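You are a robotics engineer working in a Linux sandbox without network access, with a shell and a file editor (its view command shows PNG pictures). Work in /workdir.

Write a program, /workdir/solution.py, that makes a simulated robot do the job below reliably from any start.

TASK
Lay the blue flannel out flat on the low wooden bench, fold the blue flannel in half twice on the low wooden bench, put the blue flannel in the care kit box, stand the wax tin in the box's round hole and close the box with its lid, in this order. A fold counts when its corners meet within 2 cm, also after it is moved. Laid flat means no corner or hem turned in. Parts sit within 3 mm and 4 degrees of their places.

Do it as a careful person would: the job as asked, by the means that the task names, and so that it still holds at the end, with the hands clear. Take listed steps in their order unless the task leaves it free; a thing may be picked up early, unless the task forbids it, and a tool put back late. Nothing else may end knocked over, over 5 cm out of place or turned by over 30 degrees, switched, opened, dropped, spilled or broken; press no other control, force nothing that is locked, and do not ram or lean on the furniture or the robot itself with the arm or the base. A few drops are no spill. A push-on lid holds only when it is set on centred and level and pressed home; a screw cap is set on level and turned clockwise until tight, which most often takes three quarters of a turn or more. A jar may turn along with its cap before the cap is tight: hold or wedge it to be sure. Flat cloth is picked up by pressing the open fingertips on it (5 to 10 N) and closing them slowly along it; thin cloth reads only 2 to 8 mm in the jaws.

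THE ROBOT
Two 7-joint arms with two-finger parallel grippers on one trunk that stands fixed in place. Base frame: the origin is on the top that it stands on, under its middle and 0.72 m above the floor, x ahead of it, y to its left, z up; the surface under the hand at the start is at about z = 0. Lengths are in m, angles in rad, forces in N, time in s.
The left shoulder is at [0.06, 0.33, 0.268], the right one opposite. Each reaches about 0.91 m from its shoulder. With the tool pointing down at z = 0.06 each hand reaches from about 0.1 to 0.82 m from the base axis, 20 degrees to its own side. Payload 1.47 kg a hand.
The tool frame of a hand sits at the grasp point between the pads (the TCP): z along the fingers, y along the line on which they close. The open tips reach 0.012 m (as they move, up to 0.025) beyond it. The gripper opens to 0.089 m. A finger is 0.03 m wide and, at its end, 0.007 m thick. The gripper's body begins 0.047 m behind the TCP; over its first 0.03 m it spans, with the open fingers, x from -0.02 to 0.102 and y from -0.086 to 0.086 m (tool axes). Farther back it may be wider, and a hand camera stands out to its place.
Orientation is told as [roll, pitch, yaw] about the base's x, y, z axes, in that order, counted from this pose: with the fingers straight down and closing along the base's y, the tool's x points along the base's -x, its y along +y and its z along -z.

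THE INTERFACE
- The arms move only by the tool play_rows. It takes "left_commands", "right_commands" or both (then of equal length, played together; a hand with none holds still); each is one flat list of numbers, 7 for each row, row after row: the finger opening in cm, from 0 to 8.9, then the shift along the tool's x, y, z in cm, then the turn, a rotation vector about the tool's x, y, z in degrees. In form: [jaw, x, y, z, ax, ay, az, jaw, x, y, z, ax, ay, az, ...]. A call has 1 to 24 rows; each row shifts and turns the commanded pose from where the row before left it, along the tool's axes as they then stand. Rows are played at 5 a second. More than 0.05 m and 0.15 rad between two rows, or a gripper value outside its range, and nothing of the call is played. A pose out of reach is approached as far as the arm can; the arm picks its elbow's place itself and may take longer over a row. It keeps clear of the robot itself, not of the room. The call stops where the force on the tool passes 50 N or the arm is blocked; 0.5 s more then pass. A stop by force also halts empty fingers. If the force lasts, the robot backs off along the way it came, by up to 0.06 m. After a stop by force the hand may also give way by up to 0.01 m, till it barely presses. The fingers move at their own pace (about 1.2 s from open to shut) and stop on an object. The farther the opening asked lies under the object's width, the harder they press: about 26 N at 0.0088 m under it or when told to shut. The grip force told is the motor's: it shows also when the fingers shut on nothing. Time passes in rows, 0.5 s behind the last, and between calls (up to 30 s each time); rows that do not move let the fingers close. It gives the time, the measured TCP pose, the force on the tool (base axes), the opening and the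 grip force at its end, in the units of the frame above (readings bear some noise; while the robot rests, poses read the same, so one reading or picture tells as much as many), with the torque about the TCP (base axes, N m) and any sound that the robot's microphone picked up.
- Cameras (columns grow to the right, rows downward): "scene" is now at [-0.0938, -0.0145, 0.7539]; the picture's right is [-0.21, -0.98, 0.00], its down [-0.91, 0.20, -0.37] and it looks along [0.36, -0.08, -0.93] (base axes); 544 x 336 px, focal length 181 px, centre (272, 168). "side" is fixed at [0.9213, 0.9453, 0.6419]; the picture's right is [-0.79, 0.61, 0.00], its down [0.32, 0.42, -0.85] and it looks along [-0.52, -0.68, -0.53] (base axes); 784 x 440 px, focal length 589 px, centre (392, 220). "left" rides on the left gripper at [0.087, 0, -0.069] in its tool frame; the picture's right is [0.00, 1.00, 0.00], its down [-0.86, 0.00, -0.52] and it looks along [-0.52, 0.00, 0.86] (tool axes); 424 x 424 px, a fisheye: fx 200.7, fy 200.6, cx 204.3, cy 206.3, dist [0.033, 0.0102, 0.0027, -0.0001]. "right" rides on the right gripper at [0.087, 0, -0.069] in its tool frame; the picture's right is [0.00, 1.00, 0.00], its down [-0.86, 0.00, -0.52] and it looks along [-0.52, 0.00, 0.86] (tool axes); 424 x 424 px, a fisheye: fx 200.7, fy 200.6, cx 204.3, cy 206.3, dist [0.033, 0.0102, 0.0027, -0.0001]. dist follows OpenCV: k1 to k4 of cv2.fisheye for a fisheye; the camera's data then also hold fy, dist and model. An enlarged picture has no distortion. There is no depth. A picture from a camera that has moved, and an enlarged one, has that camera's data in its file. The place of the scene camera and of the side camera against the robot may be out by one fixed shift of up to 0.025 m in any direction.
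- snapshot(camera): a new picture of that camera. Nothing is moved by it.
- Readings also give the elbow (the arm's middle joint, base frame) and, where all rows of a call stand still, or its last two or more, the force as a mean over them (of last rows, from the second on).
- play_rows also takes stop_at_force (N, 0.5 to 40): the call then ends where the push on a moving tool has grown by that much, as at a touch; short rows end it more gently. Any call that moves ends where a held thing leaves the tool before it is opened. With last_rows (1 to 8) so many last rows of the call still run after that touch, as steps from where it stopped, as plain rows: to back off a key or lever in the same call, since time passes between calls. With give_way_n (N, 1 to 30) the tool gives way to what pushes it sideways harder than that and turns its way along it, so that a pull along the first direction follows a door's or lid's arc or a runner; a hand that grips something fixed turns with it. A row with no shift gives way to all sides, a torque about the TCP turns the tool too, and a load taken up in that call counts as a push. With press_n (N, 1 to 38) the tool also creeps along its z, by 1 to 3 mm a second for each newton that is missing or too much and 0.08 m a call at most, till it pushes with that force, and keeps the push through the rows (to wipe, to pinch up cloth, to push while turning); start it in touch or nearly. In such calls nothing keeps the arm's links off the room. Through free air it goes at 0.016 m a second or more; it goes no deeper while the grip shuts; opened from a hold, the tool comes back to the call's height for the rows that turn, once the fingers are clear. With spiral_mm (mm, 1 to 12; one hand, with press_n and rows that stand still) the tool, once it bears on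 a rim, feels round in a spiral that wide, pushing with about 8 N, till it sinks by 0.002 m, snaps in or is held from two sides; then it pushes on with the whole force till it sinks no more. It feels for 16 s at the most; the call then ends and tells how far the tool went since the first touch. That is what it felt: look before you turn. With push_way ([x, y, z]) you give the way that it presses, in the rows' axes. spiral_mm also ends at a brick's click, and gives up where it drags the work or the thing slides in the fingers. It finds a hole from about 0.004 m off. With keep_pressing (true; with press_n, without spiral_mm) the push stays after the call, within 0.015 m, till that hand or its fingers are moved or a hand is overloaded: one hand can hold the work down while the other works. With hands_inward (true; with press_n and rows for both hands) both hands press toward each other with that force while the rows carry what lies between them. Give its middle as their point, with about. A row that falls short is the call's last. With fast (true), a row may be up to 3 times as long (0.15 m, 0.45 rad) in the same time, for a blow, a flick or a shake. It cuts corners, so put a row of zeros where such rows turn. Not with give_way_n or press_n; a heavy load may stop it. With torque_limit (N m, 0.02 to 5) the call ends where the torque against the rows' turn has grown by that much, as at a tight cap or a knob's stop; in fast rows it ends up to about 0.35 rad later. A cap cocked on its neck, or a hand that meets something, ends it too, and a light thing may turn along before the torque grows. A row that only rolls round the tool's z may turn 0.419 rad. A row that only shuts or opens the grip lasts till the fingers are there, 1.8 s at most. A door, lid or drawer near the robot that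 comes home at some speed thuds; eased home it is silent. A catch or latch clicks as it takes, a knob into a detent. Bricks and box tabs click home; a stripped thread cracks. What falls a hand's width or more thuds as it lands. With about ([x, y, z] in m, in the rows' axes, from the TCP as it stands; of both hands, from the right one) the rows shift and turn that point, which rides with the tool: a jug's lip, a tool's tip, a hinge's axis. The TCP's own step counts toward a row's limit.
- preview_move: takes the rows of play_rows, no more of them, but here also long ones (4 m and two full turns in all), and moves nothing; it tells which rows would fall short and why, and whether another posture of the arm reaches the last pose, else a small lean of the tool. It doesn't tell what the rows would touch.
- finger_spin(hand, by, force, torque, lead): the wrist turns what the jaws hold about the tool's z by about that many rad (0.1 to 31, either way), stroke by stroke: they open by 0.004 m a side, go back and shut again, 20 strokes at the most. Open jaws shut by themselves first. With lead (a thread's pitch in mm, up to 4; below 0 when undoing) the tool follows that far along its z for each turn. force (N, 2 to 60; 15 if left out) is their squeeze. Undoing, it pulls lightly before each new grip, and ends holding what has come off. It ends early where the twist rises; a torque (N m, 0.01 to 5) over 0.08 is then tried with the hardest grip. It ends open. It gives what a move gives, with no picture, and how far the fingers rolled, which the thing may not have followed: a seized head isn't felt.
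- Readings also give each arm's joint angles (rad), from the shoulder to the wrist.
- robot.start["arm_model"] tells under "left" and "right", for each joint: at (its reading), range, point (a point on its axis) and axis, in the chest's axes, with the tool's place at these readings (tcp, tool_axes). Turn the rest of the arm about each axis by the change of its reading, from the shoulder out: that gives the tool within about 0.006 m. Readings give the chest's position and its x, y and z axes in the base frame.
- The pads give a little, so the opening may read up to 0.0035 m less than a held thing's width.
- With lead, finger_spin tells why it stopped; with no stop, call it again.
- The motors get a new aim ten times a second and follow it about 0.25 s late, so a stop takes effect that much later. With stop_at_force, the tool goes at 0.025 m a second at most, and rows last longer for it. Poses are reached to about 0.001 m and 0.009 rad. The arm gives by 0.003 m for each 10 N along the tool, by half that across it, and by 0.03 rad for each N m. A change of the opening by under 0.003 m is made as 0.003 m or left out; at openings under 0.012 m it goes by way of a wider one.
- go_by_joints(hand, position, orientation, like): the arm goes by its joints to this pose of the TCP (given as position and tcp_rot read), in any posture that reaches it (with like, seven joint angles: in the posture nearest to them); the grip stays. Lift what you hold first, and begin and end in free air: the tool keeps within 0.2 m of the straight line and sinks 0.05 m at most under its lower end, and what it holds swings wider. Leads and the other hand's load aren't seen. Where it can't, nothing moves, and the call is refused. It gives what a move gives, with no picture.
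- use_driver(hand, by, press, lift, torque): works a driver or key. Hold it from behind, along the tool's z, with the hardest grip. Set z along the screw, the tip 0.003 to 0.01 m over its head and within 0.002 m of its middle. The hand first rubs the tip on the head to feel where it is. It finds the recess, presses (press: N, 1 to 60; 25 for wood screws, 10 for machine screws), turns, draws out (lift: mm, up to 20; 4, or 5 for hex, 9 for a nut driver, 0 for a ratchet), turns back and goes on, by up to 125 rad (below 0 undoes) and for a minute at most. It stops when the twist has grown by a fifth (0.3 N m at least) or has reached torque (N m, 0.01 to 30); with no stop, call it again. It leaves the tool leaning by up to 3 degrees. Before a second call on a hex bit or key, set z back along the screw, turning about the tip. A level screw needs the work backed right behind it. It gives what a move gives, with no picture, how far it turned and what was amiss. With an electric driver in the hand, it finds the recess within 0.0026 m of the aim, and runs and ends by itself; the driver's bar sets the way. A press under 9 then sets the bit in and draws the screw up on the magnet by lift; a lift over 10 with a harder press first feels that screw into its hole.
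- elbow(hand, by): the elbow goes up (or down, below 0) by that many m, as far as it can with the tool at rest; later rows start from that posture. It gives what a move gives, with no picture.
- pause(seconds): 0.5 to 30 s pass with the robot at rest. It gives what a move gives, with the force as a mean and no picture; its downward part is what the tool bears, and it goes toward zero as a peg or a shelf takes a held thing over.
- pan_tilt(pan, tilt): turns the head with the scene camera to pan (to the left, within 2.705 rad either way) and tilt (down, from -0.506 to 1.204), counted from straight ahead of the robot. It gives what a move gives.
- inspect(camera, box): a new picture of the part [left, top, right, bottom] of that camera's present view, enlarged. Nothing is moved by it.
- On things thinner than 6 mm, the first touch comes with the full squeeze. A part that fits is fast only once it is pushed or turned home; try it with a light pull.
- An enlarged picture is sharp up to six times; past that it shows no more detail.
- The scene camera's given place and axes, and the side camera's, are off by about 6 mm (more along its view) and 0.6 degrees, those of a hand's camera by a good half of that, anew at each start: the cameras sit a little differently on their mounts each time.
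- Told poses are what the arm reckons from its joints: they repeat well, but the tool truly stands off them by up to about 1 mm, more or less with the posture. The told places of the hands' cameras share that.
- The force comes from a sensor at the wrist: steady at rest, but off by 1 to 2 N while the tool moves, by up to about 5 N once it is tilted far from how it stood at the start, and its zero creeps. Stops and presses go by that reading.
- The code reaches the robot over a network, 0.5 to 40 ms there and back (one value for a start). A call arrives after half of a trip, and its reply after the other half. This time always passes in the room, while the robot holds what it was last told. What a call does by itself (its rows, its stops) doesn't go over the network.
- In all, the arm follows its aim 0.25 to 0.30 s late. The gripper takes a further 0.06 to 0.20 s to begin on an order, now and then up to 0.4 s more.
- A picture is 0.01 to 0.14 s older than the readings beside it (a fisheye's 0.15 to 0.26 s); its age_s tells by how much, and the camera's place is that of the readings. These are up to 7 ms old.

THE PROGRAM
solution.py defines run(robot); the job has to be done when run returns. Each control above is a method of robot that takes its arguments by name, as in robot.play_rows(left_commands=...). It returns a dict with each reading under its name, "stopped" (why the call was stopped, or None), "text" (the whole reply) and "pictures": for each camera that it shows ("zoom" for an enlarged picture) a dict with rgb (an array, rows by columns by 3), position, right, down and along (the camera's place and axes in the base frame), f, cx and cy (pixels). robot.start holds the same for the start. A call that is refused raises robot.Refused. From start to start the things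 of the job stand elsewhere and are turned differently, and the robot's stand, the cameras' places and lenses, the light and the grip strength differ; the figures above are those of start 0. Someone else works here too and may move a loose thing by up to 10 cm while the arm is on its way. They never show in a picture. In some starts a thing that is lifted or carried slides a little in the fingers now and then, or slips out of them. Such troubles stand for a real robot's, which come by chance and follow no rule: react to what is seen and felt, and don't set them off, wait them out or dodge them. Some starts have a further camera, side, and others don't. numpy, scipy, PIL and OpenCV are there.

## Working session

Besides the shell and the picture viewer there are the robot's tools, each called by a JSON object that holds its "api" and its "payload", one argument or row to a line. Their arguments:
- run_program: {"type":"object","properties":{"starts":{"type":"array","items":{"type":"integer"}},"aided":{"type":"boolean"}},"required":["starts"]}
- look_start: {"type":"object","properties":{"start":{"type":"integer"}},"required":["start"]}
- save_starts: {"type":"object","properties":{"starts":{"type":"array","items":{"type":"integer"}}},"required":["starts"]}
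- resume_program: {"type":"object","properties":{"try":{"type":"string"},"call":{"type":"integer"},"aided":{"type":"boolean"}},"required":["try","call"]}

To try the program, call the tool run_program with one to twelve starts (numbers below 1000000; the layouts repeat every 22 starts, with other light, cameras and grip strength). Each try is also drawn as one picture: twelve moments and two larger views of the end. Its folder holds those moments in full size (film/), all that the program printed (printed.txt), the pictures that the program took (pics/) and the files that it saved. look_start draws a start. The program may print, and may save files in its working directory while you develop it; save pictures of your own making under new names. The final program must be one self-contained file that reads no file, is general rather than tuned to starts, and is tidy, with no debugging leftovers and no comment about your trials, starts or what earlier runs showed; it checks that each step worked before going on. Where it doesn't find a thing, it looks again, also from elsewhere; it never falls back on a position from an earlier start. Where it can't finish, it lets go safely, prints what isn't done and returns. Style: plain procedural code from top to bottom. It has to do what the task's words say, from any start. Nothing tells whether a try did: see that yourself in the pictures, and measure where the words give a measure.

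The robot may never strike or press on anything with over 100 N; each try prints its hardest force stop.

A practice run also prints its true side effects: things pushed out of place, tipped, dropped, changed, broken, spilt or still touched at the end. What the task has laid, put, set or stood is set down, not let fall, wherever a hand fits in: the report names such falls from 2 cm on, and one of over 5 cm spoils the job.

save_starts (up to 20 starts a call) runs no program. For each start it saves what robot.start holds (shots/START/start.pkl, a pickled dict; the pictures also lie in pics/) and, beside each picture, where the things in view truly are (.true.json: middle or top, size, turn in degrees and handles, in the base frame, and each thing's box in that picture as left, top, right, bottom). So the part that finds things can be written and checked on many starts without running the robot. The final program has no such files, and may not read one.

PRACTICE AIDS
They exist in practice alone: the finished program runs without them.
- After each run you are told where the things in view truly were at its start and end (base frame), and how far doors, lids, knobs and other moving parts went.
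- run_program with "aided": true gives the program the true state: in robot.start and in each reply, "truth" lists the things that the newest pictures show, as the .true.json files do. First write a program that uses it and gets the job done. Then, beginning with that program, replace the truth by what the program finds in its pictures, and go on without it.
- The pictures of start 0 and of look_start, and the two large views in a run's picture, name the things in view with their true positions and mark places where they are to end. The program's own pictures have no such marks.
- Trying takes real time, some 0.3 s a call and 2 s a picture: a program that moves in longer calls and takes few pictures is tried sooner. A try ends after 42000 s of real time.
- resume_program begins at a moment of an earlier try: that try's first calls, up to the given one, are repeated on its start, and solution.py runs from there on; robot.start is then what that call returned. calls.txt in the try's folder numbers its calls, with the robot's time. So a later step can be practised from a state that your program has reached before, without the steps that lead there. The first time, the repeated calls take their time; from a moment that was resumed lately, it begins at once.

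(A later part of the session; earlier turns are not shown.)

```bash
cd /workdir && cat src/head.py src/motion.py
```

```text
from itertools import combinations, permutations, product

import cv2
import numpy as np
from scipy.ndimage import gaussian_filter1d, map_coordinates, maximum_filter1d
from scipy.optimize import least_squares
from scipy.spatial.transform import Rotation as Rot

HALF_PX = 0.5
HANDS = ("left", "right")
SHOULDER = {"left": np.array([0.06, 0.33]), "right": np.array([0.06, -0.33])}
FINGERS_DOWN = np.diag([-1.0, 1.0, -1.0])
TIP = 0.025                      # the shut fingertips lie this far beyond the TCP
OPEN = 0.089
SIDE = 0.295                     # of the square flannel
ABSENT = 9.0                     # the height, in a plan, of a hand that is not there yet

ROBOT = {}                       # the robot and its newest readings
JAW = {"left": OPEN, "right": OPEN}
AT = {}                          # where the things were last seen


class Trouble(Exception):
    """A step that could not be finished."""

# ---------------------------------------------------------------- moving
# A pose is [x, y, z, yaw, lean x, lean y, opening]: the place of the shut fingertips, the unwrapped turn about the
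# vertical, a lean as a level rotation vector, and the finger opening.

STILL = np.array([0.003, 0.003, 0.003, 0.02, 0.02, 0.02])


def call(name, **arguments):
    try:
        reply = getattr(ROBOT["robot"], name)(**arguments)
    except ROBOT["robot"].Refused as refusal:
        raise Trouble("refused: %s" % refusal)
    ROBOT.update(reply)
    note_call(name)
    return reply


def other(hand):
    return HANDS[hand == "left"]


def heading(angle):
    return np.stack([np.cos(angle), np.sin(angle)], -1)


def angle_of(v):
    return np.arctan2(v[..., 1], v[..., 0])


def wrap(angle, period=2 * np.pi):
    return (angle + period / 2) % period - period / 2


def left_of(v):
    return np.stack([-v[..., 1], v[..., 0]], -1)


def pose(xy, z, yaw, jaw, toward=(0.0, 0.0)):
    """toward: the level direction that the wrist leans to, as long as the lean in rad."""
    xy, toward = np.asarray(xy, float), np.asarray(toward)
    return np.stack(np.broadcast_arrays(xy[..., 0], xy[..., 1], z, yaw, -toward[..., 1], toward[..., 0], jaw), -1)


def toward_of(p):
    return -left_of(p[..., 4:6])


def tool_axes(p):
    return (Rot.from_rotvec([p[4], p[5], 0]) * Rot.from_euler("z", p[3])).as_matrix() @ FINGERS_DOWN


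def pose_of(tip, axes, about, jaw):
    """The pose of fingertips with these tool axes, its yaw within half a turn of about."""
    lean = np.cross([0, 0, 1.0], -axes[:, 2])
    lean = unit(lean) * np.arctan2(np.linalg.norm(lean), -axes[2, 2])
    upright = Rot.from_rotvec(-lean).as_matrix() @ axes @ FINGERS_DOWN
    return np.r_[tip, about + wrap(angle_of(upright[:2, 0]) - about), lean[:2], jaw]


def measured(hand):
    axes = Rot.from_euler("xyz", ROBOT[hand + "_tcp_rot"]).as_matrix() @ FINGERS_DOWN
    tip = np.array(ROBOT[hand + "_position"]) + TIP * axes[:, 2]
    wrist = ROBOT[hand + "_joint angles"][6] * (1 if hand == "left" else -1)
    return pose_of(tip, axes, angle_of(tip[:2] - SHOULDER[hand]) - np.pi + wrist, JAW[hand])


def width(hand):
    return ROBOT[hand + "_grip_width"]


def holds(hand):
    return JAW[hand] == 0 and width(hand) > 0.0008


def must(stopped):
    if stopped:
        raise Trouble(stopped)


def changed(p, xy=None, z=None, yaw=None, jaw=None, toward=None):
    return pose(p[:2] if xy is None else xy, p[2] if z is None else z, p[3] if yaw is None else yaw,
                p[6] if jaw is None else jaw, toward_of(p) if toward is None else toward)


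def play(tracks, **options):
    """Plays rows of poses, one list for each hand that moves."""
    rows = {}
    for hand, track in tracks.items():
        track = [measured(hand)] + list(track)
        axes = [tool_axes(p) for p in track]
        tcp = [p[:3] - TIP * a[:, 2] for p, a in zip(track, axes)]
        rows[hand] = [[np.clip(track[k + 1][6], 0, OPEN) * 100, *(axes[k].T @ (tcp[k + 1] - tcp[k]) * 100),
                       *Rot.from_matrix(axes[k].T @ axes[k + 1]).as_rotvec(degrees=True)] for k in range(len(track) - 1)]
    for first in range(0, len(rows[hand]), 24):
        part = {hand: np.round(r[first:first + 24], 4) for hand, r in rows.items()}
        reply = call("play_rows", **{hand + "_commands": r.ravel().tolist() for hand, r in part.items()}, **options)
        JAW.update({hand: r[-1, 0] / 100 for hand, r in part.items()})
        if reply["stopped"]:
            log("stopped", reply["stopped"])
            return reply["stopped"]
    for hand, track in tracks.items():
        if np.linalg.norm((measured(hand) - track[-1])[:3]) > 0.012 and "press_n" not in options:
            log("fell short", hand, track[-1], reply["text"])
            return "the %s hand fell short" % hand
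    return None


def move(paths, step=0.04, turn=0.13, jaw_step=1.0, rest=0, **options):
    """Moves one hand or both through the given poses in straight lines; tells why it was stopped, if it was."""
    paths = {hand: np.vstack([measured(hand), path]) for hand, path in paths.items()}
    tracks = {hand: [] for hand in paths}
    steps = np.broadcast_to(step, len(next(iter(paths.values()))) - 1)
    for k, length in enumerate(steps):
        count = 1
        for path in paths.values():
            d = path[k + 1] - path[k]
            count = max(count, np.linalg.norm(d[:3]) / length, np.linalg.norm(d[3:6]) / turn, abs(d[6]) / jaw_step)
        count = int(np.ceil(count - 1e-6))
        for hand, path in paths.items():
            tracks[hand] += list(np.linspace(path[k], path[k + 1], count + 1)[1:])
    return play({hand: track + track[-1:] * rest for hand, track in tracks.items()}, **options)


def segment_gap(a, b, c, d):
    """Distance between the segments ab and cd; below zero where they cross."""
    def to_segment(p, s, t):
        along = np.clip(((p - s) * (t - s)).sum(-1) / (((t - s) ** 2).sum(-1) + 1e-12), 0, 1)
        return np.linalg.norm(p - s - along[..., None] * (t - s), axis=-1)
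    gap = np.minimum(np.minimum(to_segment(a, c, d), to_segment(b, c, d)), np.minimum(to_segment(c, a, b), to_segment(d, a, b)))
    crossing = (cross(b - a, c - a) * cross(b - a, d - a) < 0) & (cross(d - c, a - c) * cross(d - c, b - c) < 0)
    return np.where(crossing, -gap, gap)


def reach_room(hand, xy, leaning=0.0):
    """How far inside its working range a hand is at this place: upright, or reaching that much farther by leaning."""
    out = np.linalg.norm(xy - SHOULDER[hand], axis=-1)
    return np.min([0.71 + leaning - out, out - 0.25, np.linalg.norm(xy - SHOULDER[other(hand)], axis=-1) - 0.19, np.linalg.norm(xy, axis=-1) - 0.16], 0)


def pair_room(left, right):
    apart = segment_gap(SHOULDER["left"], left, SHOULDER["right"], right) - 0.10
    return np.minimum(np.minimum(reach_room("left", left), reach_room("right", right)), apart)


def hand_balls(hand, p):
    """Balls that enclose a hand and its forearm: centres and radii."""
    linkage = 0.025 + p[6] / 2
    local = np.array([[0, 0, -0.015, 0.02], [0, linkage, -0.06, 0.02], [0, -linkage, -0.06, 0.02], [0, 0.02, -0.1, 0.04],
                      [0, -0.02, -0.1, 0.04], [0, 0.02, -0.14, 0.04], [0, -0.02, -0.14, 0.04], [0, 0, -0.2, 0.047], [0, 0, -0.26, 0.05],
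                      [0.094, 0, -0.11, 0.025], [0.06, 0, -0.135, 0.015], [-0.036, 0, -0.125, 0.023]])
    centres = p[:3] + local[:, :3] @ tool_axes(p).T
    back = np.r_[SHOULDER[hand], 0.55] - centres[8]
    forearm = centres[8] + np.outer([0.076, 0.15, 0.22, 0.29], unit(back))
    return np.vstack([centres, forearm]), np.r_[local[:, 3], [0.058] * 4]


def hands_gap(left, right):
    (a, ra), (b, rb) = hand_balls("left", left), hand_balls("right", right)
    return (np.linalg.norm(a[:, None] - b[None], axis=-1) - ra[:, None] - rb[None]).min()


def way_gap(left, right):
    """The least gap between the hands along two paths that are followed together."""
    return min(hands_gap(a, b) for k in range(len(left) - 1)
               for a, b in zip(np.linspace(left[k], left[k + 1], 9), np.linspace(right[k], right[k + 1], 9)))


def wrist_turn(hand, p):
    """About how far the last joint is turned from its middle in a pose."""
    out = p[..., :2] - SHOULDER[hand]
    return p[..., 3] - angle_of(out) + np.pi - 1.6 * cross(out, toward_of(p)) / np.linalg.norm(out, axis=-1)


def wrist_room(hand, path):
    """How far the wrist stays from the ends of its turn along a path."""
    return 3.05 - np.abs(wrist_turn(hand, np.asarray(path))).max()


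def leaned(hand, p):
    """The pose with the wrist leaned toward the shoulder as far as the reach asks."""
    out = p[:2] - SHOULDER[hand]
    short = np.linalg.norm(out) - (0.056 + np.sqrt(0.649**2 - (p[2] + 0.004) ** 2))
    lacking = min(short / 0.24, 0.6) + toward_of(p) @ unit(out)
    return p if short <= 0 else changed(p, toward=toward_of(p) - unit(out) * max(lacking, 0))


def within_reach(hand, p):
    wrist = p[:3] - 0.325 * tool_axes(p)[:, 2]
    return np.hypot(np.linalg.norm(wrist[:2] - SHOULDER[hand]) - 0.076, wrist[2] - 0.321) < 0.645


def turned(path, by):
    return np.asarray(path) + [0, 0, 0, by, 0, 0, 0]


def best_turn(hand, path, period=np.pi):
    """The path with the hand turned by whole periods so that the wrist has room and least to turn."""
    now = measured(hand)[3]
    choices = [turned(path, k * period) for k in range(-8, 9)]
    return min(choices, key=lambda c: abs(np.atleast_2d(c)[0, 3] - now) - 30 * min(wrist_room(hand, c) - 0.4, 0))


def best_turns(paths):
    """As best_turn for two hands, which also have to keep clear of each other; None where they can't. A hand that holds
    something stays turned as it is."""
    choices = {hand: [c for c in (turned(paths[hand], k * np.pi) for k in ([0] if holds(hand) else range(-5, 6))) if wrist_room(hand, c) > 0.1]
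               for hand in HANDS}
    best, least = None, np.inf
    for left, right in product(choices["left"], choices["right"]):
        gap = way_gap(left, right)
        cost = -300 * min(gap - 0.025, 0) + sum(abs(c[0, 3] - measured(hand)[3]) - 20 * min(wrist_room(hand, c) - 0.4, 0)
                                                for hand, c in zip(HANDS, (left, right)))
        if gap > 0.004 and cost < least:
            best, least = {"left": left, "right": right}, cost
    return best


def within_turn(hand, xy, yaw):
    toward = angle_of(xy - SHOULDER[hand])
    return np.clip(yaw, toward - 5.6, toward - 0.65)


def parked(hand):
    xy, now = SHOULDER[hand] + 0.33 * heading(-0.6 if hand == "right" else 0.45), measured(hand)
    return pose(xy, 0.2, within_turn(hand, xy, now[3]), now[6])


def arc(hand, start, end):
    """About the poses that a hand passes when its joints turn evenly from one pose to the other."""
    path, out = np.linspace(start, end, 12), np.array([start[:2], end[:2]]) - SHOULDER[hand]
    path[:, :2] = SHOULDER[hand] + np.linspace(*np.linalg.norm(out, axis=1), 12)[:, None] * heading(np.linspace(*angle_of(out), 12))
    return path


def go(hand, p):
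    """Brings a hand to a pose by its joints, with the elbow above the line from the shoulder to the hand."""
    if (np.abs(p - measured(hand))[:6] < STILL).all() and abs(ROBOT[hand + "_joint angles"][2]) < 0.2:
        return
    axes, out, sign = tool_axes(p), angle_of(p[:2] - SHOULDER[hand]), -1 if hand == "left" else 1
    try:
        stopped = call("go_by_joints", hand=hand, position=(p[:3] - TIP * axes[:, 2]).tolist(),
                       orientation=Rot.from_matrix(axes @ FINGERS_DOWN).as_euler("xyz").tolist(),
                       like=[sign * out, 0.1, 0, 2.1, 0, 0.9, sign * (out - p[3] - np.pi)])["stopped"]
    except Trouble as refusal:
        log("refused", hand, p, refusal)
        STAT.append("refused")
        stopped = move({hand: arc(hand, measured(hand), changed(p, jaw=JAW[hand]))[1:]})
    if stopped:
        raise Trouble("the %s hand was stopped on its way: %s" % (hand, stopped))


def route_gap(route):
    """The least gap between the hands when they go to these poses one after the other."""
    at, least = {hand: measured(hand) for hand in HANDS}, np.inf
    for hand, goal in route:
        for at[hand] in arc(hand, at[hand], goal)[1:]:
            least = min(least, hands_gap(at["left"], at["right"]))
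    return least


def travel(goals):
    """Brings hands to new poses, well above the bench and clear of each other. An empty hand that has no goal steps aside."""
    goals = {**{hand: parked(hand) for hand in HANDS if not holds(hand)}, **goals}
    legs, aside = list(goals.items()), [(hand, parked(hand)) for hand in goals]
    routes = [before + after for before in ([], aside[:1], aside[1:], aside, aside[::-1]) for after in (legs, legs[::-1])]
    now = {hand: measured(hand) for hand in HANDS}
    last = hands_gap(*({**now, **goals}[hand] for hand in HANDS))
    route = max(routes, key=lambda route: min(route_gap(route), 0.03, last - 0.002))
    if route_gap(route) < min(0.0, hands_gap(now["left"], now["right"]) - 0.002):
        raise Trouble("the hands would meet")
    for hand, goal in route:
        go(hand, goal)


def picture(camera, box=None):
    reply = call("snapshot", camera=camera) if box is None else call("inspect", camera=camera, box=[int(v) for v in box])
    pic = dict(reply["pictures"][camera if box is None else "zoom"], camera=camera)
    note_picture(pic)
    return pic


def enlarged(pic, points):
    """A new, enlarged picture of the part of a camera's present view that holds these points."""
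    uv = project(pic, points)
    size = np.clip(np.ptp(uv, axis=0).max(), 72, 420)
    corner = np.clip((uv.min(0) + uv.max(0) - size) / 2, 0, 423 - size)
    return picture(pic["camera"], [*corner, *(corner.astype(int) + int(size))])


def look_pose(hand, xy, height, yaw, ahead=None, aside=0.0):
    """The pose that holds the hand's camera at this height with the place that far ahead of it and to its left, or as near
    to that as the robot's own body allows."""
    ahead = 0.13 * height if ahead is None else ahead
    xy = xy + (0.087 - ahead) * heading(yaw) - aside * left_of(heading(yaw))
    for post, least in ((np.zeros(2), 0.17), (SHOULDER[other(hand)], 0.23), (SHOULDER[hand], 0.25)):
        xy = post + unit(xy - post) * max(np.linalg.norm(xy - post), least)
    return leaned(hand, pose(xy, height - 0.094, within_turn(hand, xy, yaw), OPEN))


def look_from(hand, p):
    travel({hand: p})
    play({hand: [changed(measured(hand), jaw=OPEN)]})
    return picture(hand)


def look_down(xy, height, yaw=None, **offsets):
    """A picture from the left hand above a place."""
    xy = np.asarray(xy, float)[:2]
    yaw = within_turn("left", xy, measured("left")[3] if yaw is None else yaw)
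    return look_from("left", look_pose("left", xy, height, yaw, **offsets))
```

```bash
cd /workdir && cat src/plan.py src/find.py
```

```text
# ---------------------------------------------------------------- where to work

def rectangle(centre, yaw, size):
    """Corners, counter-clockwise."""
    a, b = heading(yaw) * size[0] / 2, left_of(heading(yaw)) * size[1] / 2
    return np.asarray(centre)[..., None, :2] + np.stack([a + b, b - a, -a - b, a - b], -2)


def outside(shape, other):
    """How far the points of other lie beyond the best-parting edge of a convex, counter-clockwise shape."""
    edges = np.roll(shape, -1, -2) - shape
    edges = edges / np.linalg.norm(edges, axis=-1, keepdims=True)
    return cross(other[..., None, :, :] - shape[..., :, None, :], edges[..., :, None, :]).min(-1).max(-1)


def inside(shape, other):
    """How far all points of other lie within a convex, counter-clockwise shape."""
    edges = np.roll(shape, -1, 0) - shape
    return (cross(edges[:, None], other[..., None, :, :] - shape[:, None]) / np.linalg.norm(edges, axis=1)[:, None]).min((-2, -1))


def shapes_gap(a, b):
    return np.maximum(outside(a, b), outside(b, a))


def footprint(name):
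    return rectangle(AT[name], AT[name][2], BOX)


def things():
    """The outlines of all that stands on the bench but the flannel."""
    return [footprint("box"), footprint("lid"), rectangle(AT["tin"], 0, (2 * TIN_RADIUS,) * 2), rectangle((0, 0), 0, (0.18, 0.12)),
            *(rectangle(SHOULDER[hand], 0, (0.13, 0.13)) for hand in HANDS)]


def clearance(shapes):
    """How far convex shapes stay from the things on the bench, and inside the part of it that those things mark out."""
    bench = cv2.convexHull(np.vstack(things()).astype(np.float32))[:, 0].astype(float)
    return np.min([0.02 + inside(bench, shapes)] + [shapes_gap(shapes, thing) for thing in things()], 0)


def finger_room(p):
    """The gap between the fingers of a hand that stands on the bench and the things on it."""
    return min(shapes_gap(rectangle(p, p[3], (0.03, p[6] + 0.02)), thing) for thing in things())


def point_gaps(points, shape):
    """How far each point lies outside a convex, counter-clockwise shape."""
    return outside(shape, points[..., None, :])


def places(yaws):
    """A grid of places in front of the robot, each with all these directions."""
    x, y, yaw = (g.ravel() for g in np.meshgrid(np.arange(0.24, 0.56, 0.01), np.arange(-0.3, 0.31, 0.01), yaws))
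    return np.stack([x, y], 1), heading(yaw)


def work_place(trailing):
    """Where to lay the flannel: its middle and the direction from the right hand to the left. trailing is +1 where the
    flannel is to lie to the left of that direction, else -1."""
    centre, along = places(np.radians(np.arange(0, 181, 7.5)))
    across = along * SIDE / 2
    ahead = left_of(across)
    front, rear = (1.3, 1.0) if trailing > 0 else (1.0, 1.3)
    room = clearance(centre[:, None] + np.stack([across + front * ahead, front * ahead - across, -across - rear * ahead, across - rear * ahead], 1))
    back = trailing * ahead
    arms = np.min([pair_room(centre + 0.9 * across + k * back, centre - 0.9 * across + k * back) for k in (1.5, -0.9)], 0)
    for hand, sign in zip(HANDS, (1, -1)):
        arms = np.minimum(arms, 0.665 - np.linalg.norm(centre + 0.9 * sign * across + 1.5 * back - SHOULDER[hand], axis=1))
    best = (np.minimum(room, arms + 0.015) + 0.1 * np.minimum(arms, 0.05) + 0.1 * np.minimum(room, 0.05)).argmax()
    log("work place", centre[best], along[best], "room", room[best], "arms", arms[best])
    return centre[best], along[best]


def drag_end(hand, anchor, start):
    """Where a hand can drag the flannel to, away from the anchor, so that it trails over free bench within the other hand's reach."""
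    way = heading(np.radians(np.arange(0, 360, 5)))
    end, tail, side = anchor + 0.37 * way, anchor + 0.1 * way, 0.07 * left_of(way)
    room = clearance(np.stack([end + side, tail + side, tail - side, end - side], 1))
    arms = pair_room(end, tail) if hand == "left" else pair_room(tail, end)
    best = (np.minimum(np.minimum(room, arms), 0.03) - 0.05 * np.linalg.norm(end - start, axis=1)).argmax()
    log("drag end", hand, anchor, end[best], room[best], arms[best])
    return end[best]


def spun(vectors, turn):
    vectors = np.asarray(vectors)
    return vectors[..., :1] * heading(turn) + vectors[..., 1:] * left_of(heading(turn))


def arm_room(paths, period):
    """The room for both arms and wrists along paths, given by stop and by choice. The hands may be turned by whole periods."""
    rooms = [pair_room(*(paths[hand][..., :2] + 0.3 * toward_of(paths[hand]) for hand in HANDS)).min(0)]
    for hand, path in paths.items():
        turns = wrist_turn(hand, path)
        rooms.append(0.12 * (2.85 - np.ptp(turns, axis=0) / 2 - np.abs(wrap((turns.max(0) + turns.min(0)) / 2, period))))
    return np.min(rooms, 0)


def side_by_side(ends, across):
    """The grips for the second fold, at the two long edges of the doubled flannel. The hands turn their cameras away from
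    each other and lean outward, so that the pads' outer corners bear on the edges."""
    return {hand: pose(ends[hand] - 0.017 * sign * across, 0.012, angle_of(-sign * across), 0.045, 0.25 * sign * across) for hand, sign in zip(HANDS, (1, -1))}


def second_room(middle, across):
    """The room for the grips of the second fold; across leads from the right hand to the left."""
    grips = side_by_side({"left": middle + SIDE / 4 * across, "right": middle - SIDE / 4 * across}, across)
    return arm_room({hand: grip[None] for hand, grip in grips.items()}, 2 * np.pi)


def before_second(middle, way):
    """How well a first fold that lies here suits the second, which is to face the box."""
    aside = way @ left_of(way_into_box()[1])
    return np.minimum(np.maximum(second_room(middle, way), second_room(middle, -way)), 0.025) + 0.03 * np.abs(aside) - 0.0025 * aside


def way_into_box():
    """The middle of the felt, and the way to it over the box's near wall."""
    forward = heading(AT["box"][2])
    return AT["box"][:2] - 0.035 * left_of(forward), forward * np.sign(forward @ AT["box"][:2])


def before_box(middle, way):
    """How well a second fold that lies here suits being drawn into the box by its crease."""
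    felt, forward = way_into_box()
    return 0.15 * np.minimum(((felt - 0.17 * forward - middle) * way).sum(-1), 0.08) + 0.015 * way @ forward


def crease_ahead(grips):
    """How far ahead of the middle of a fold the fingertips lay it down: the gathered ridge lies down beyond them."""
    return SIDE / 4 + 0.0145 - (grips["left"][6] + grips["right"][6]) / 4


def landing_place(grips, landing, outlook):
    """Where to lay a fold down: its middle, the way from there to its crease, and how far the hands turn meanwhile."""
    pivot, across = (grips["left"][:2] + grips["right"][:2]) / 2, grips["left"][:2] - grips["right"][:2]
    turns = angle_of(across) + np.radians(np.arange(-67.5, 68, 7.5))
    middle, way = places(np.r_[turns - np.pi / 2, turns + np.pi / 2])
    turn, length = wrap(angle_of(left_of(way)) - angle_of(across), np.pi), np.linalg.norm(across) + 0.03
    paths = {hand: np.array([np.broadcast_to(grip, (len(turn), 7))] + [
        pose(middle + (crease_ahead(grips) - behind) * way + spun(grip[:2] - pivot, turn), z, grip[3] + turn, 0, spun(toward_of(grip), turn) + tip * way)
        for behind, z, tip in (landing[0], (-0.03, 0.01, landing[-1][2]))]) for hand, grip in grips.items()}
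    rooms = np.array([clearance(rectangle(middle - 0.01 * way, angle_of(way), (0.2, length))),
                      shapes_gap(rectangle(middle + 0.1 * way, angle_of(way), (0.14, length)), footprint("box")),
                      arm_room(paths, 2 * np.pi if length < 0.2 else np.pi)])
    best = (2 * np.minimum(rooms.min(0), 0.02) + 0.1 * np.minimum(rooms, 0.06).sum(0) + outlook(middle, way, turn) - 0.003 * np.abs(turn)).argmax()
    log("landing", middle[best], "way %.0f turn %.0f" % (np.degrees(angle_of(way[best])), np.degrees(turn[best])), rooms[:, best], outlook(middle[best], way[best], turn[best]).round(3))
    return middle[best], way[best], turn[best]

# ---------------------------------------------------------------- looking for things

SWEEPS = ([(0.69, 0.27), (0.47, 0.05), (0.25, -0.17)], [(0.3, 0.45), (0.55, -0.05), (0.22, 0.02)])
MIDDLE = np.array([0.45, 0.05])


def sweep(k):
    """Pictures of the whole bench, from high up."""
    TAG[0] = "sweep"
    return [look_down(xy, 0.42, -2.4, ahead=0.04) for xy in SWEEPS[k % 2]]


def guess(name, pics, centre, half):
    """A thing's place in these pictures, or None. The lid may lie on the bench, on the box or against it."""
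    rough, fit, heights = {"box": (rough_box, fit_box, [RIM]), "lid": (rough_lid, fit_lid, [LID_TOP, LID_SEATED, 0.03]),
                           "tin": (rough_tin, fit_rings, [TIN_TOP, TIN_TOP + 0.01])}[name]
    best, most = None, -1.0
    for z in heights:
        place = rough(pics, centre, half, z)
        if place is not None:
            place, share = fit(pics, place)
            best, most = (place, share) if share > most else (best, most)
        if most > 0.7:
            break
    return best, most


def search(name, pics=None):
    """The rough place of a thing, wherever on the bench it is."""
    for k in range(4):
        pics = pics or sweep(k)
        if name == "flannel":
            views = [view for view in (cloth_view(pic, pic["position"], 0.45) for pic in pics) if view]
            place = max(views, key=lambda view: view["area"] * (1 + view["whole"]))["centre"] if views else None
        else:
            place = guess(name, pics, MIDDLE, 0.55)[0]
        if place is not None:
            return place
        pics = None
    raise Trouble("the %s is nowhere to be seen" % name)


def locate(name, yaw=None):
    """Measures the box, the lid or the tin from above; returns that picture."""
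    for k in range(5):
        TAG[0] = name
        pic = look_down(AT[name], 0.22 if name == "tin" else 0.33, yaw, aside=(0, 0, 0.03, -0.03, 0)[k])
        place, share = guess(name, [pic], AT[name], 0.3)
        if place is None or (k == 2 and share < 0.4):
            AT[name] = search(name)
            continue
        if name == "tin":
            check(name, place, share)
            TAG[0] = "tin zoom"
            place, share = fit_rings([enlarged(pic, np.c_[rectangle(place, 0, (0.11, 0.11)), np.full(4, place[3])])], place)
        moved, AT[name] = np.linalg.norm(place[:2] - AT[name][:2]), place
        check(name, place, share)
        if moved < 0.03 and share > (0.5 if k < 3 else 0.25):
            return pic
    raise Trouble("could not measure the " + name)


def margin_round(outline, margin):
    out = outline - outline.mean(0)
    return np.c_[outline + margin * out / np.linalg.norm(out, axis=1)[:, None], np.zeros(len(out))]


def see_flannel(height):
    """A view of the whole flannel from above, from an enlarged picture if that shows it whole."""
    for _ in range(5):
        TAG[0] = "flannel"
        z = 0.012 if "box" in AT and point_gaps(AT["flannel"], footprint("box")) < 0 else 0.002
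        view = cloth_view(look_down(AT["flannel"], height), AT["flannel"], z=z)
        if view is None:
            AT["flannel"] = search("flannel")
            continue
        AT["flannel"] = (view["outline"].min(0) + view["outline"].max(0)) / 2
        if view["whole"]:
            TAG[0] = "zoom"
            close = cloth_view(enlarged(view["pic"], margin_round(view["outline"], 0.02)), AT["flannel"], z=z)
            return close if close and close["whole"] else view
        height = min(height + 0.06, 0.45)
    raise Trouble("could not see the whole flannel")


def circle(hand, outline, enlarge=True):
    """Plain and enlarged pictures of what lies within an outline, from up to four sides."""
    centre, radius = cv2.minEnclosingCircle(outline.astype(np.float32))
    centre, height = np.array(centre), np.clip(2 * radius + 0.05, 0.28, 0.4)
    turns = angle_of(centre - SHOULDER[hand]) - 1.0 - 0.95 * np.arange(4)
    plain, close = [], []
    for yaw, ahead, aside, higher in zip(turns, (0.07, 0.04, 0.03, 0.08), (0.06, -0.06, 0.06, -0.06), (0.04, 0, 0, 0.04)):
        p = look_pose(hand, centre, height + higher, yaw, ahead, aside)
        if holds(other(hand)) and route_gap([(hand, p)]) < 0.015:
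            continue
        TAG[0] = "survey"
        plain.append(look_from(hand, p))
        TAG[0] = "close"
        if enlarge:
            close.append(enlarged(plain[-1], margin_round(outline, 0.02)))
    if not MOUNT[hand].any():
        calibrate(hand, ROBOT["bench pictures"] + plain, centre)
        ROBOT["bench pictures"] += plain
    return plain, close


def corners_around(hand, outline):
    """The likely corners of the flannel within an outline, and the flannel's own outline."""
    plain, close = ([view for view in (cloth_view(pic, outline.mean(0), 0.32) for pic in pics) if view] for pics in circle(hand, outline))
    if not plain:
        raise Trouble("the flannel is not where it was")
    corners = likely_corners(close)
    note_corners(corners)
    return corners, max(plain, key=lambda view: view["area"] * (1 + view["whole"]))["outline"]


def find_things(pics):
    for name in ("box", "lid", "tin"):
        AT[name] = search(name, pics)
        check(name, AT[name], 1)


def survey():
    """Finds all four things, and how the left camera sits on its hand."""
    pics = sweep(0)
    learn_bench(pics)
    ROBOT["bench pictures"] = list(pics)
    AT["flannel"] = search("flannel", pics)
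    for k in range(3):
        circle("left", rectangle(AT["flannel"] + 0.1 * np.sign(k) * heading(2.5 * k), 0, (0.2, 0.2)), enlarge=False)
        if MOUNT["left"].any():
            return find_things(pics)
    raise Trouble("could not find how the camera sits on the hand")
```

```bash
cd /workdir && cat src/clothvis.py src/devlog.py
```

```text
# ---------------------------------------------------------------- seeing the flannel

def tints(image):
    """Logarithms of green to red and of blue to green: colour, whatever the brightness."""
    image = cv2.GaussianBlur(image, (0, 0), 0.8) + 3
    return np.log(image[..., 1] / image[..., 0]), np.log(image[..., 2] / image[..., 1])


def cloth_mask(image, valid, least_blue):
    """The flannel in a top view: the bluish patch that holds the most plain blue."""
    green, blue = tints(image)
    core = valid & (blue > 0.03) & (green + blue > 0.15) & (image[..., 2] > 25)
    loose = (valid & (blue > least_blue) & (green + blue > -0.12)).astype(np.uint8)
    count, labels = cv2.connectedComponents(cv2.morphologyEx(loose, cv2.MORPH_OPEN, np.ones((2, 2))) & loose, connectivity=4)
    votes = np.bincount(labels[core], minlength=count)
    votes[0] = 0
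    if votes.max() < 300:
        return np.zeros_like(loose)
    mask = cv2.dilate((labels == votes.argmax()).astype(np.uint8), np.ones((3, 3))) & loose
    outlines = cv2.findContours(mask, cv2.RETR_EXTERNAL, cv2.CHAIN_APPROX_NONE)[0]
    return cv2.drawContours(np.zeros_like(mask), [max(outlines, key=cv2.contourArea)], -1, 1, cv2.FILLED)


def outline_of(mask, points):
    """The outline of a mask in the base frame, counter-clockwise, a point every millimetre."""
    cells = max(cv2.findContours(mask, cv2.RETR_EXTERNAL, cv2.CHAIN_APPROX_NONE)[0], key=len)[:, 0]
    line = gaussian_filter1d(points[cells[:, 1], cells[:, 0], :2], 1.0, axis=0, mode="wrap")
    if cross(line, np.roll(line, -1, 0)).sum() < 0:
        line = line[::-1]
    line = np.vstack([line, line[:1]])
    run = np.r_[0, np.cumsum(np.linalg.norm(np.diff(line, axis=0), axis=1))]
    at = np.arange(0, run[-1], 0.001)
    return np.stack([np.interp(at, run, line[:, 0]), np.interp(at, run, line[:, 1])], 1)


def cross(a, b):
    return a[..., 0] * b[..., 1] - a[..., 1] * b[..., 0]


def unit(v):
    return np.asarray(v, float) / (np.linalg.norm(v) + 1e-12)


def fit_line(points):
    """Middle, direction (from the first point to the last) and scatter of a run of points."""
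    middle = points.mean(0)
    _, spread, axes = np.linalg.svd(points - middle, full_matrices=False)
    return middle, axes[0] * np.sign(axes[0] @ (points[-1] - points[0])), spread[1] / np.sqrt(len(points))


def meet(p, d, q, e):
    return p + d * cross(q - p, e) / (cross(d, e) + 1e-12)


def cloth_view(pic, centre, half=0.3, z=0.002):
    """What one picture shows of the flannel, or None."""
    image, valid, points = top_view(pic, centre, half, z)
    least_blue = -0.13
    if "box" in AT:
        least_blue = np.where(point_gaps(points[..., :2], footprint("box")) < 0.004, 0.06, least_blue)
    mask = cloth_mask(image, valid, least_blue)
    if mask.sum() < 3000:
        return None
    outline = outline_of(mask, points)
    cells = np.round((outline - points[0, 0, :2]) / 0.001).astype(int).clip(0, len(mask) - 1)
    rim = cv2.erode(valid.astype(np.uint8), np.ones((7, 7)), borderValue=0)[cells[:, 0], cells[:, 1]] == 0
    return {"pic": pic, "eye": frame(pic)[0], "mask": mask, "points": points, "outline": outline, "rim": rim,
            "whole": not rim.any(), "area": mask.sum() * 1e-6, "centre": points[mask > 0][:, :2].mean(0)}


def straight_run(line, k, way):
    """The outline as it leaves its point k one way: a place on it, its direction, and for how many millimetres it is straight."""
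    middle, direction, _ = fit_line(line[(k + way * np.arange(3, 17)) % len(line)])
    for length in range(20, 64, 4):
        longer = fit_line(line[(k + way * np.arange(3, length + 1)) % len(line)])
        if longer[2] > 0.0006 + 4e-6 * length:
            return middle, direction, length - 4
        if length <= 32:
            middle, direction, _ = longer
    return middle, direction, 60


def tips_of(view):
    """The pointed places of the outline, each with the two hems that leave it, counter-clockwise first."""
    line = view["outline"]
    back, ahead = line - np.roll(line, 9, 0), np.roll(line, -9, 0) - line
    turn = np.arctan2(cross(back, ahead), (back * ahead).sum(1))
    tips = []
    for k in np.flatnonzero((turn > 0.65) & (turn == maximum_filter1d(turn, 17, mode="wrap")) & ~view["rim"]):
        (p, d, run_d), (q, e, run_e) = straight_run(line, k, 1), straight_run(line, k, -1)
        point, angle = meet(p, d, q, e), np.degrees(np.arccos(np.clip(d @ e, -1, 1)))
        blunt = np.linalg.norm(point - line[k])
        doubt = max(angle - 95, 0) / 25 + 600 * min(blunt, 0.01) - min(run_d, run_e) / 60
        tips.append({"point": point if blunt < 0.008 else line[k], "hems": np.array([d, e]), "runs": (run_d, run_e), "doubt": doubt, "eye": view["eye"]})
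    return tips


def crossing(eyes, points):
    """Where the rays from these eyes through these points of the bench meet, and by how much they miss each other."""
    ways = np.c_[points, np.full(len(points), 0.002)] - eyes
    ways /= np.linalg.norm(ways, axis=1)[:, None]
    across = np.eye(3) - ways[:, :, None] * ways[:, None]
    point = np.linalg.solve(across.sum(0) + np.diag([0, 0, 1e-4]), np.einsum("kij,kj->i", across, eyes))
    return point, np.linalg.norm(np.einsum("kij,kj->ki", across, point - eyes), axis=1).max()


def likely_corners(views):
    """The tips that several views show, the least doubtful first: a true corner lies on the bench, square and with straight
    hems, and the end of a fold doesn't."""
    groups = []
    for tip in sorted((tip for view in views for tip in tips_of(view)), key=lambda tip: tip["doubt"]):
        for group in groups:
            if (np.linalg.norm(group[0]["point"] - tip["point"]) < 0.014 and unit(group[0]["hems"].sum(0)) @ unit(tip["hems"].sum(0)) > 0.7
                    and not any(np.allclose(known["eye"], tip["eye"]) for known in group)):
                group.append(tip)
                break
        else:
            groups.append([tip])
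    corners = []
    for group in (group for group in groups if len(group) > 1):
        every = {key: np.array([tip[key] for tip in group]) for key in group[0]}
        point, miss = crossing(every["eye"], every["point"])
        doubt = np.median(every["doubt"]) + 250 * np.clip(point[2], 0.002, 0.014) + 500 * miss + len(views) - len(group) - 1
        corners.append({"point": point[:2], "hems": np.array([unit(hem) for hem in np.median(every["hems"], 0)]),
                        "runs": np.median(every["runs"], 0), "doubt": doubt})
    return sorted(corners, key=lambda corner: corner["doubt"])


def neighbours(corners, outline):
    """Pairs of corners that one hem may join, the likeliest first; each corner's side tells which of its hems that is."""
    line = gaussian_filter1d(outline, 4.0, axis=0, mode="wrap")
    at = [np.linalg.norm(line - corner["point"], axis=1).argmin() for corner in corners]
    pairs = []
    for (a, start), (b, end) in permutations(zip(corners, at), 2):
        count, chord = (end - start) % len(line), b["point"] - a["point"]
        path = np.vstack([a["point"], np.roll(line, -start, 0)[:count + 1], b["point"]])
        length, apart = np.linalg.norm(np.diff(path, axis=0), axis=1).sum(), np.linalg.norm(chord)
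        straight = ramp(apart, 0.22, 0.27) * ramp(np.abs(cross(unit(chord), path - a["point"])).max(), 0.035, 0.015)
        passed = sum(max(3.5 - corner["doubt"], 0) for corner, k in zip(corners, at) if 15 < (k - start) % len(line) < count - 15)
        misfit = max(length - 0.305, 0) * 60 + max(0.22 - length, 0) * 30 + max(apart - 0.3, 0) * 200
        pairs.append((a["doubt"] + b["doubt"] + misfit + passed - 3 * straight, dict(a, side=0), dict(b, side=1)))
    return sorted(pairs, key=lambda pair: pair[0])


def frame_of(view):
    """The corners of the smallest rectangle round the outline, counter-clockwise."""
    rough = cv2.boxPoints(cv2.minAreaRect((view["outline"] * 1000).astype(np.float32))).astype(float) / 1000
    return rough if cross(rough[1] - rough[0], rough[2] - rough[1]) > 0 else rough[::-1]


def corners_of(view):
    """The four tips of a flannel that lies squarely, counter-clockwise."""
    line, rough, corners = view["outline"], frame_of(view), []
    for k in range(4):
        way = unit(unit(rough[k] - rough[k - 1]) + unit(rough[k] - rough[k - 3]))
        far = line @ way
        tip = line[far > far.max() - 0.002].mean(0)
        corners.append(tip + way * (far.max() + 0.0013 - tip @ way))
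    return np.array(corners)


def bluntness(view):
    """How far the outline stays, at its worst corner, from where the two edges next to that corner would meet."""
    line, rough, gaps = view["outline"], frame_of(view), []
    for k in range(4):
        ways = [unit(rough[k - 3] - rough[k]), unit(rough[k - 1] - rough[k])]
        edges = []
        for way, inward in (ways, ways[::-1]):
            along, inside = (line - rough[k]) @ way, (line - rough[k]) @ inward
            near = (along > 0.018) & (along < 0.07) & (inside < np.minimum(0.8 * along, 0.035))
            edges += fit_line(line[near])[:2] if near.sum() > 15 else (rough[k], way)
        gaps.append(np.linalg.norm(line - meet(*edges), axis=1).min())
    return max(gaps)


def side_lengths(corners):
    return np.linalg.norm(np.roll(corners, -1, 0) - corners, axis=1)


def squarely(view):
    """Whether the outline has four corners and not much besides."""
    return bluntness(view) < 0.012 and inside(corners_of(view), view["outline"]) > -0.032


def folds_shown(view):
    """How many neat folds the outline tells of: 0 where the flannel lies flat, None where it is neither flat nor neatly folded."""
    sides, share, gap = np.sort(side_lengths(corners_of(view))), view["area"] / SIDE**2, bluntness(view)
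    short, long = np.sort(side_lengths(frame_of(view))[:2])
    log("shape", "share %.3f" % share, sides, "rect %.3f %.3f gap %.4f" % (short, long, gap))
    if share > 0.965 and sides[0] > 0.2845 and gap < 0.008:
        return 0
    if 0.47 < share and short < 0.157 and 0.29 < sides[2] and long < 0.31 and gap < 0.01:
        return 1
    if 0.235 < share and long < 0.161 and gap < 0.016:
        return 2
    return None

import pickle, time, traceback
np.set_printoptions(precision=4, suppress=True, linewidth=200)
EVENTS = []
TAG = [""]
SIDECAM = {}
T0 = time.time()

def log(*a):
    with open("log.txt", "a") as f:
        print(f"[{ROBOT.get('clock', 0):6.1f} {time.time() - T0:5.0f}]", *a, file=f)

def note_picture(pic):
    EVENTS.append({"tag": TAG[0], "camera": pic["camera"], "position": pic["position"], "cx": pic["cx"], "clock": ROBOT["clock"], "truth": ROBOT.get("truth"),
                   "mount": {k: v.copy() for k, v in MOUNT.items()}, "pose": {h: measured(h) for h in HANDS}})
    pickle.dump(EVENTS, open("events.pkl", "wb"))

def truth(name):
    for e in [ROBOT] + EVENTS[::-1] + [ROBOT["robot"].start]:
        for t in e.get("truth") or []:
            if t["name"] == name:
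                return t

def show(tag, *hands):
    for h in hands or HANDS:
        log(tag, h, measured(h), "F", ROBOT[h + "_wrist_force"], "w", ROBOT[h + "_grip_width"], ROBOT[h + "_grasp_force"], "q", ROBOT[h + "_joint angles"])

def spy(tag, point, size=0.2):
    start = SIDECAM or ROBOT["robot"].start["pictures"]
    if "side" not in start:
        return
    TAG[0] = tag
    pic = start["side"]
    u, v = project(pic, point)
    r = size * pic["f"] / np.linalg.norm(point - pic["position"])
    box = np.clip([u - r, v - r * 0.56, u + r, v + r * 0.56], 0, [784, 440, 784, 440])
    if box[2] - box[0] > 20 and box[3] - box[1] > 10:
        picture("side", box)
    t = truth("blue flannel")
    log(tag, "true", t["own_corners"], t["top_z"], t["lies_open"])

STAT = []
V = {}

def check(name, place, share):
    t = truth({"box": "care kit box", "lid": "maple box lid", "tin": "red wax tin"}[name])
    if t:
        log("check", name, TAG[0], "share %.2f" % share, "err mm", ((place[:2] - t["centre"][:2]) * 1000).round(1), "deg", np.degrees(wrap(place[2] - np.radians(t["yaw"]), np.pi)).round(1) * (name != "tin"),
            "z", place[3].round(4), place[4:], "true", t["centre"], t["tilt"])

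def cloth_stat(shown, view):
    t = truth("blue flannel")
    text = "\n %.0fs s%s a%.2f" % (ROBOT["clock"], shown, view["area"] / SIDE**2)
    if t:
        oc = np.array(t["own_corners"])
        d = np.sort(np.linalg.norm(oc[:, None] - oc[None], axis=-1)[np.triu_indices(4, 1)])
        log("seen", shown, "true", t["own_corners"], t["lies_open"], t["top_z"])
        d = (d * 1000).round().astype(int)
        if d[0] > 240: text += " D%.0f/%.0f" % (1000 * (np.linalg.norm(oc[0] - oc[2]) - np.linalg.norm(oc[1] - oc[3])), 1000 * skew(view) * (1 if corner_name(corners_of(view)[0]) in "02" else -1))
        text += " %s o%.2f z%.0f" % (d[-1:] if d[-1] < 120 else d[:2] if d[1] < 120 else d[:4], t["lies_open"], t["top_z"] * 1000)
    STAT.append(text + ":")

def note_bite(hands):
    for hand in hands:
        show("bite", hand)
    STAT.append("/".join("%s%.1f" % (hand[0], width(hand) * 1000) for hand in hands))

def corner_name(point):
    t = truth("blue flannel")
    if not t:
        return "?"
    d = np.linalg.norm(np.array(t["own_corners"])[:, :2] - point, axis=1)
    return str(d.argmin()) if d.min() < 0.012 else "x"

def note_corners(corners):
    log("corners", [(corner_name(c["point"]), c["point"], round(c["doubt"], 1)) for c in corners])

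def note_pair(corners, first, held):
    STAT.append("pair(%s)" % " ".join(h[0] + corner_name(corners[h]["point"]) + "*" * (h == first) for h in HANDS) + "drag%.0f" % (1000 * np.linalg.norm(held[:2] - corners[first]["grip"][:2])))

def note_trouble(trouble):
    log(traceback.format_exc())
    STAT.append("!! " + str(trouble).replace("the commanded pose", "|").split("|")[0][:90])

def note_call(name):
    if name not in ("snapshot", "inspect"):
        with open("moves.txt", "a") as f:
            print("%.1f" % ROBOT["clock"], name, *[x for h in HANDS for x in (h[0], measured(h)[:4].round(3), np.round(ROBOT[h + "_joint angles"], 2), ROBOT[h + "_grip_width"], ROBOT[h + "_grasp_force"])], file=f)

def note_gather(grips, hem_hand=None):
    TAG[0] = "gathered"
    for hand in HANDS:
        show("gathered", hand); log("torque", ROBOT[hand + "_torque"])
    picture(hem_hand or "left", (130, 200, 290, 360))
    t = truth("blue flannel")
    if t:
        a, b = grips["left"][:2], grips["right"][:2]
        oc = np.array(t["own_corners"])
        STAT.append("sym" + ",".join("%.0f" % (1000 * v) for v in cross(unit(a - b), oc[:, :2] - a)))

def note_stack(view, expected):
    if expected < 1 or not squarely(view) or view["area"] > 0.6 * SIDE**2 or "creases" not in AT:
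        return
    corners = corners_of(view)
    order = np.argsort(corners @ np.sum(AT["creases"], 0))[:1 if len(AT["creases"]) == 2 else 2]
    boxed = point_gaps(AT["flannel"], footprint("box")) < 0
    for k in order:
        out = unit(unit(corners[k] - corners[k - 1]) + unit(corners[k] - corners[k - 3]))
        at = corners[k] - 0.012 * out
        yaw = best_turn("left", pose(at, 0.1, angle_of(-out), 0), 2 * np.pi)[3]
        for tag, height, ahead in (("stack above", 0.19, 0.0), ("stack aslant", 0.155, 0.11))[len(AT["creases"]) == 1:2 - boxed]:
            TAG[0] = "stack plain"
            try:
                pic = look_down(at, height, yaw, ahead=ahead)
            except Trouble:
                continue
            TAG[0] = tag
            enlarged(pic, np.c_[rectangle(at, 0, (0.06, 0.06)), np.full(4, 0.005)])

def stack_stat():
    t = truth("blue flannel")
    if t:
        oc = np.array(t["own_corners"])
        q = 1000 * (oc[:, :2] - oc[:, :2].mean(0))
        w, c = AT["creases"][-1], AT["creases"][0]
        STAT.append(" ".join("%d(%.0f %.0f z%.0f)" % (k, -q[k] @ w, -q[k] @ c, 1000 * oc[k, 2]) for k in range(4)))

def note_view(hand, tag):
    TAG[0] = "take " + tag
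    show(tag, hand)
    picture(hand, (130, 200, 290, 360))

def note_profile(tag, point):
    TAG[0] = tag + " hand"
    picture(V["hem hand"], (90, 110, 330, 350))
    t = truth("blue flannel")
    if t:
        oc, hand = np.array(t["own_corners"]), (measured("left") + measured("right")) / 2
        STAT.append("\n    %s %s" % (tag[5:], np.round(1000 * (hand[2] - oc[:, 2] if tag == "fold top" else (hand[:2] - oc[:, :2]) @ AT["creases"][-1])).astype(int)))
    spy(tag, point, 0.17)

def note_along(tag, way, first=False):
    TAG[0] = "iron " + tag
    picture(V["hem hand"], (90, 130, 330, 370))
    t = truth("blue flannel")
    if first:
        V["origin"] = measured(V["hem hand"])[:2]
    if t:
        oc = np.array(t["own_corners"])
        STAT.append("\n    %s %s z%.0f F%.1f" % (tag, np.round(1000 * (V["origin"] - oc[:, :2]) @ way).astype(int), 1000 * t["top_z"], ROBOT[V["hem hand"] + "_wrist_force"][2]))
    if V.get("spy"):
        spy("iron side " + tag, np.r_[V["origin"], 0.01], 0.07)
```

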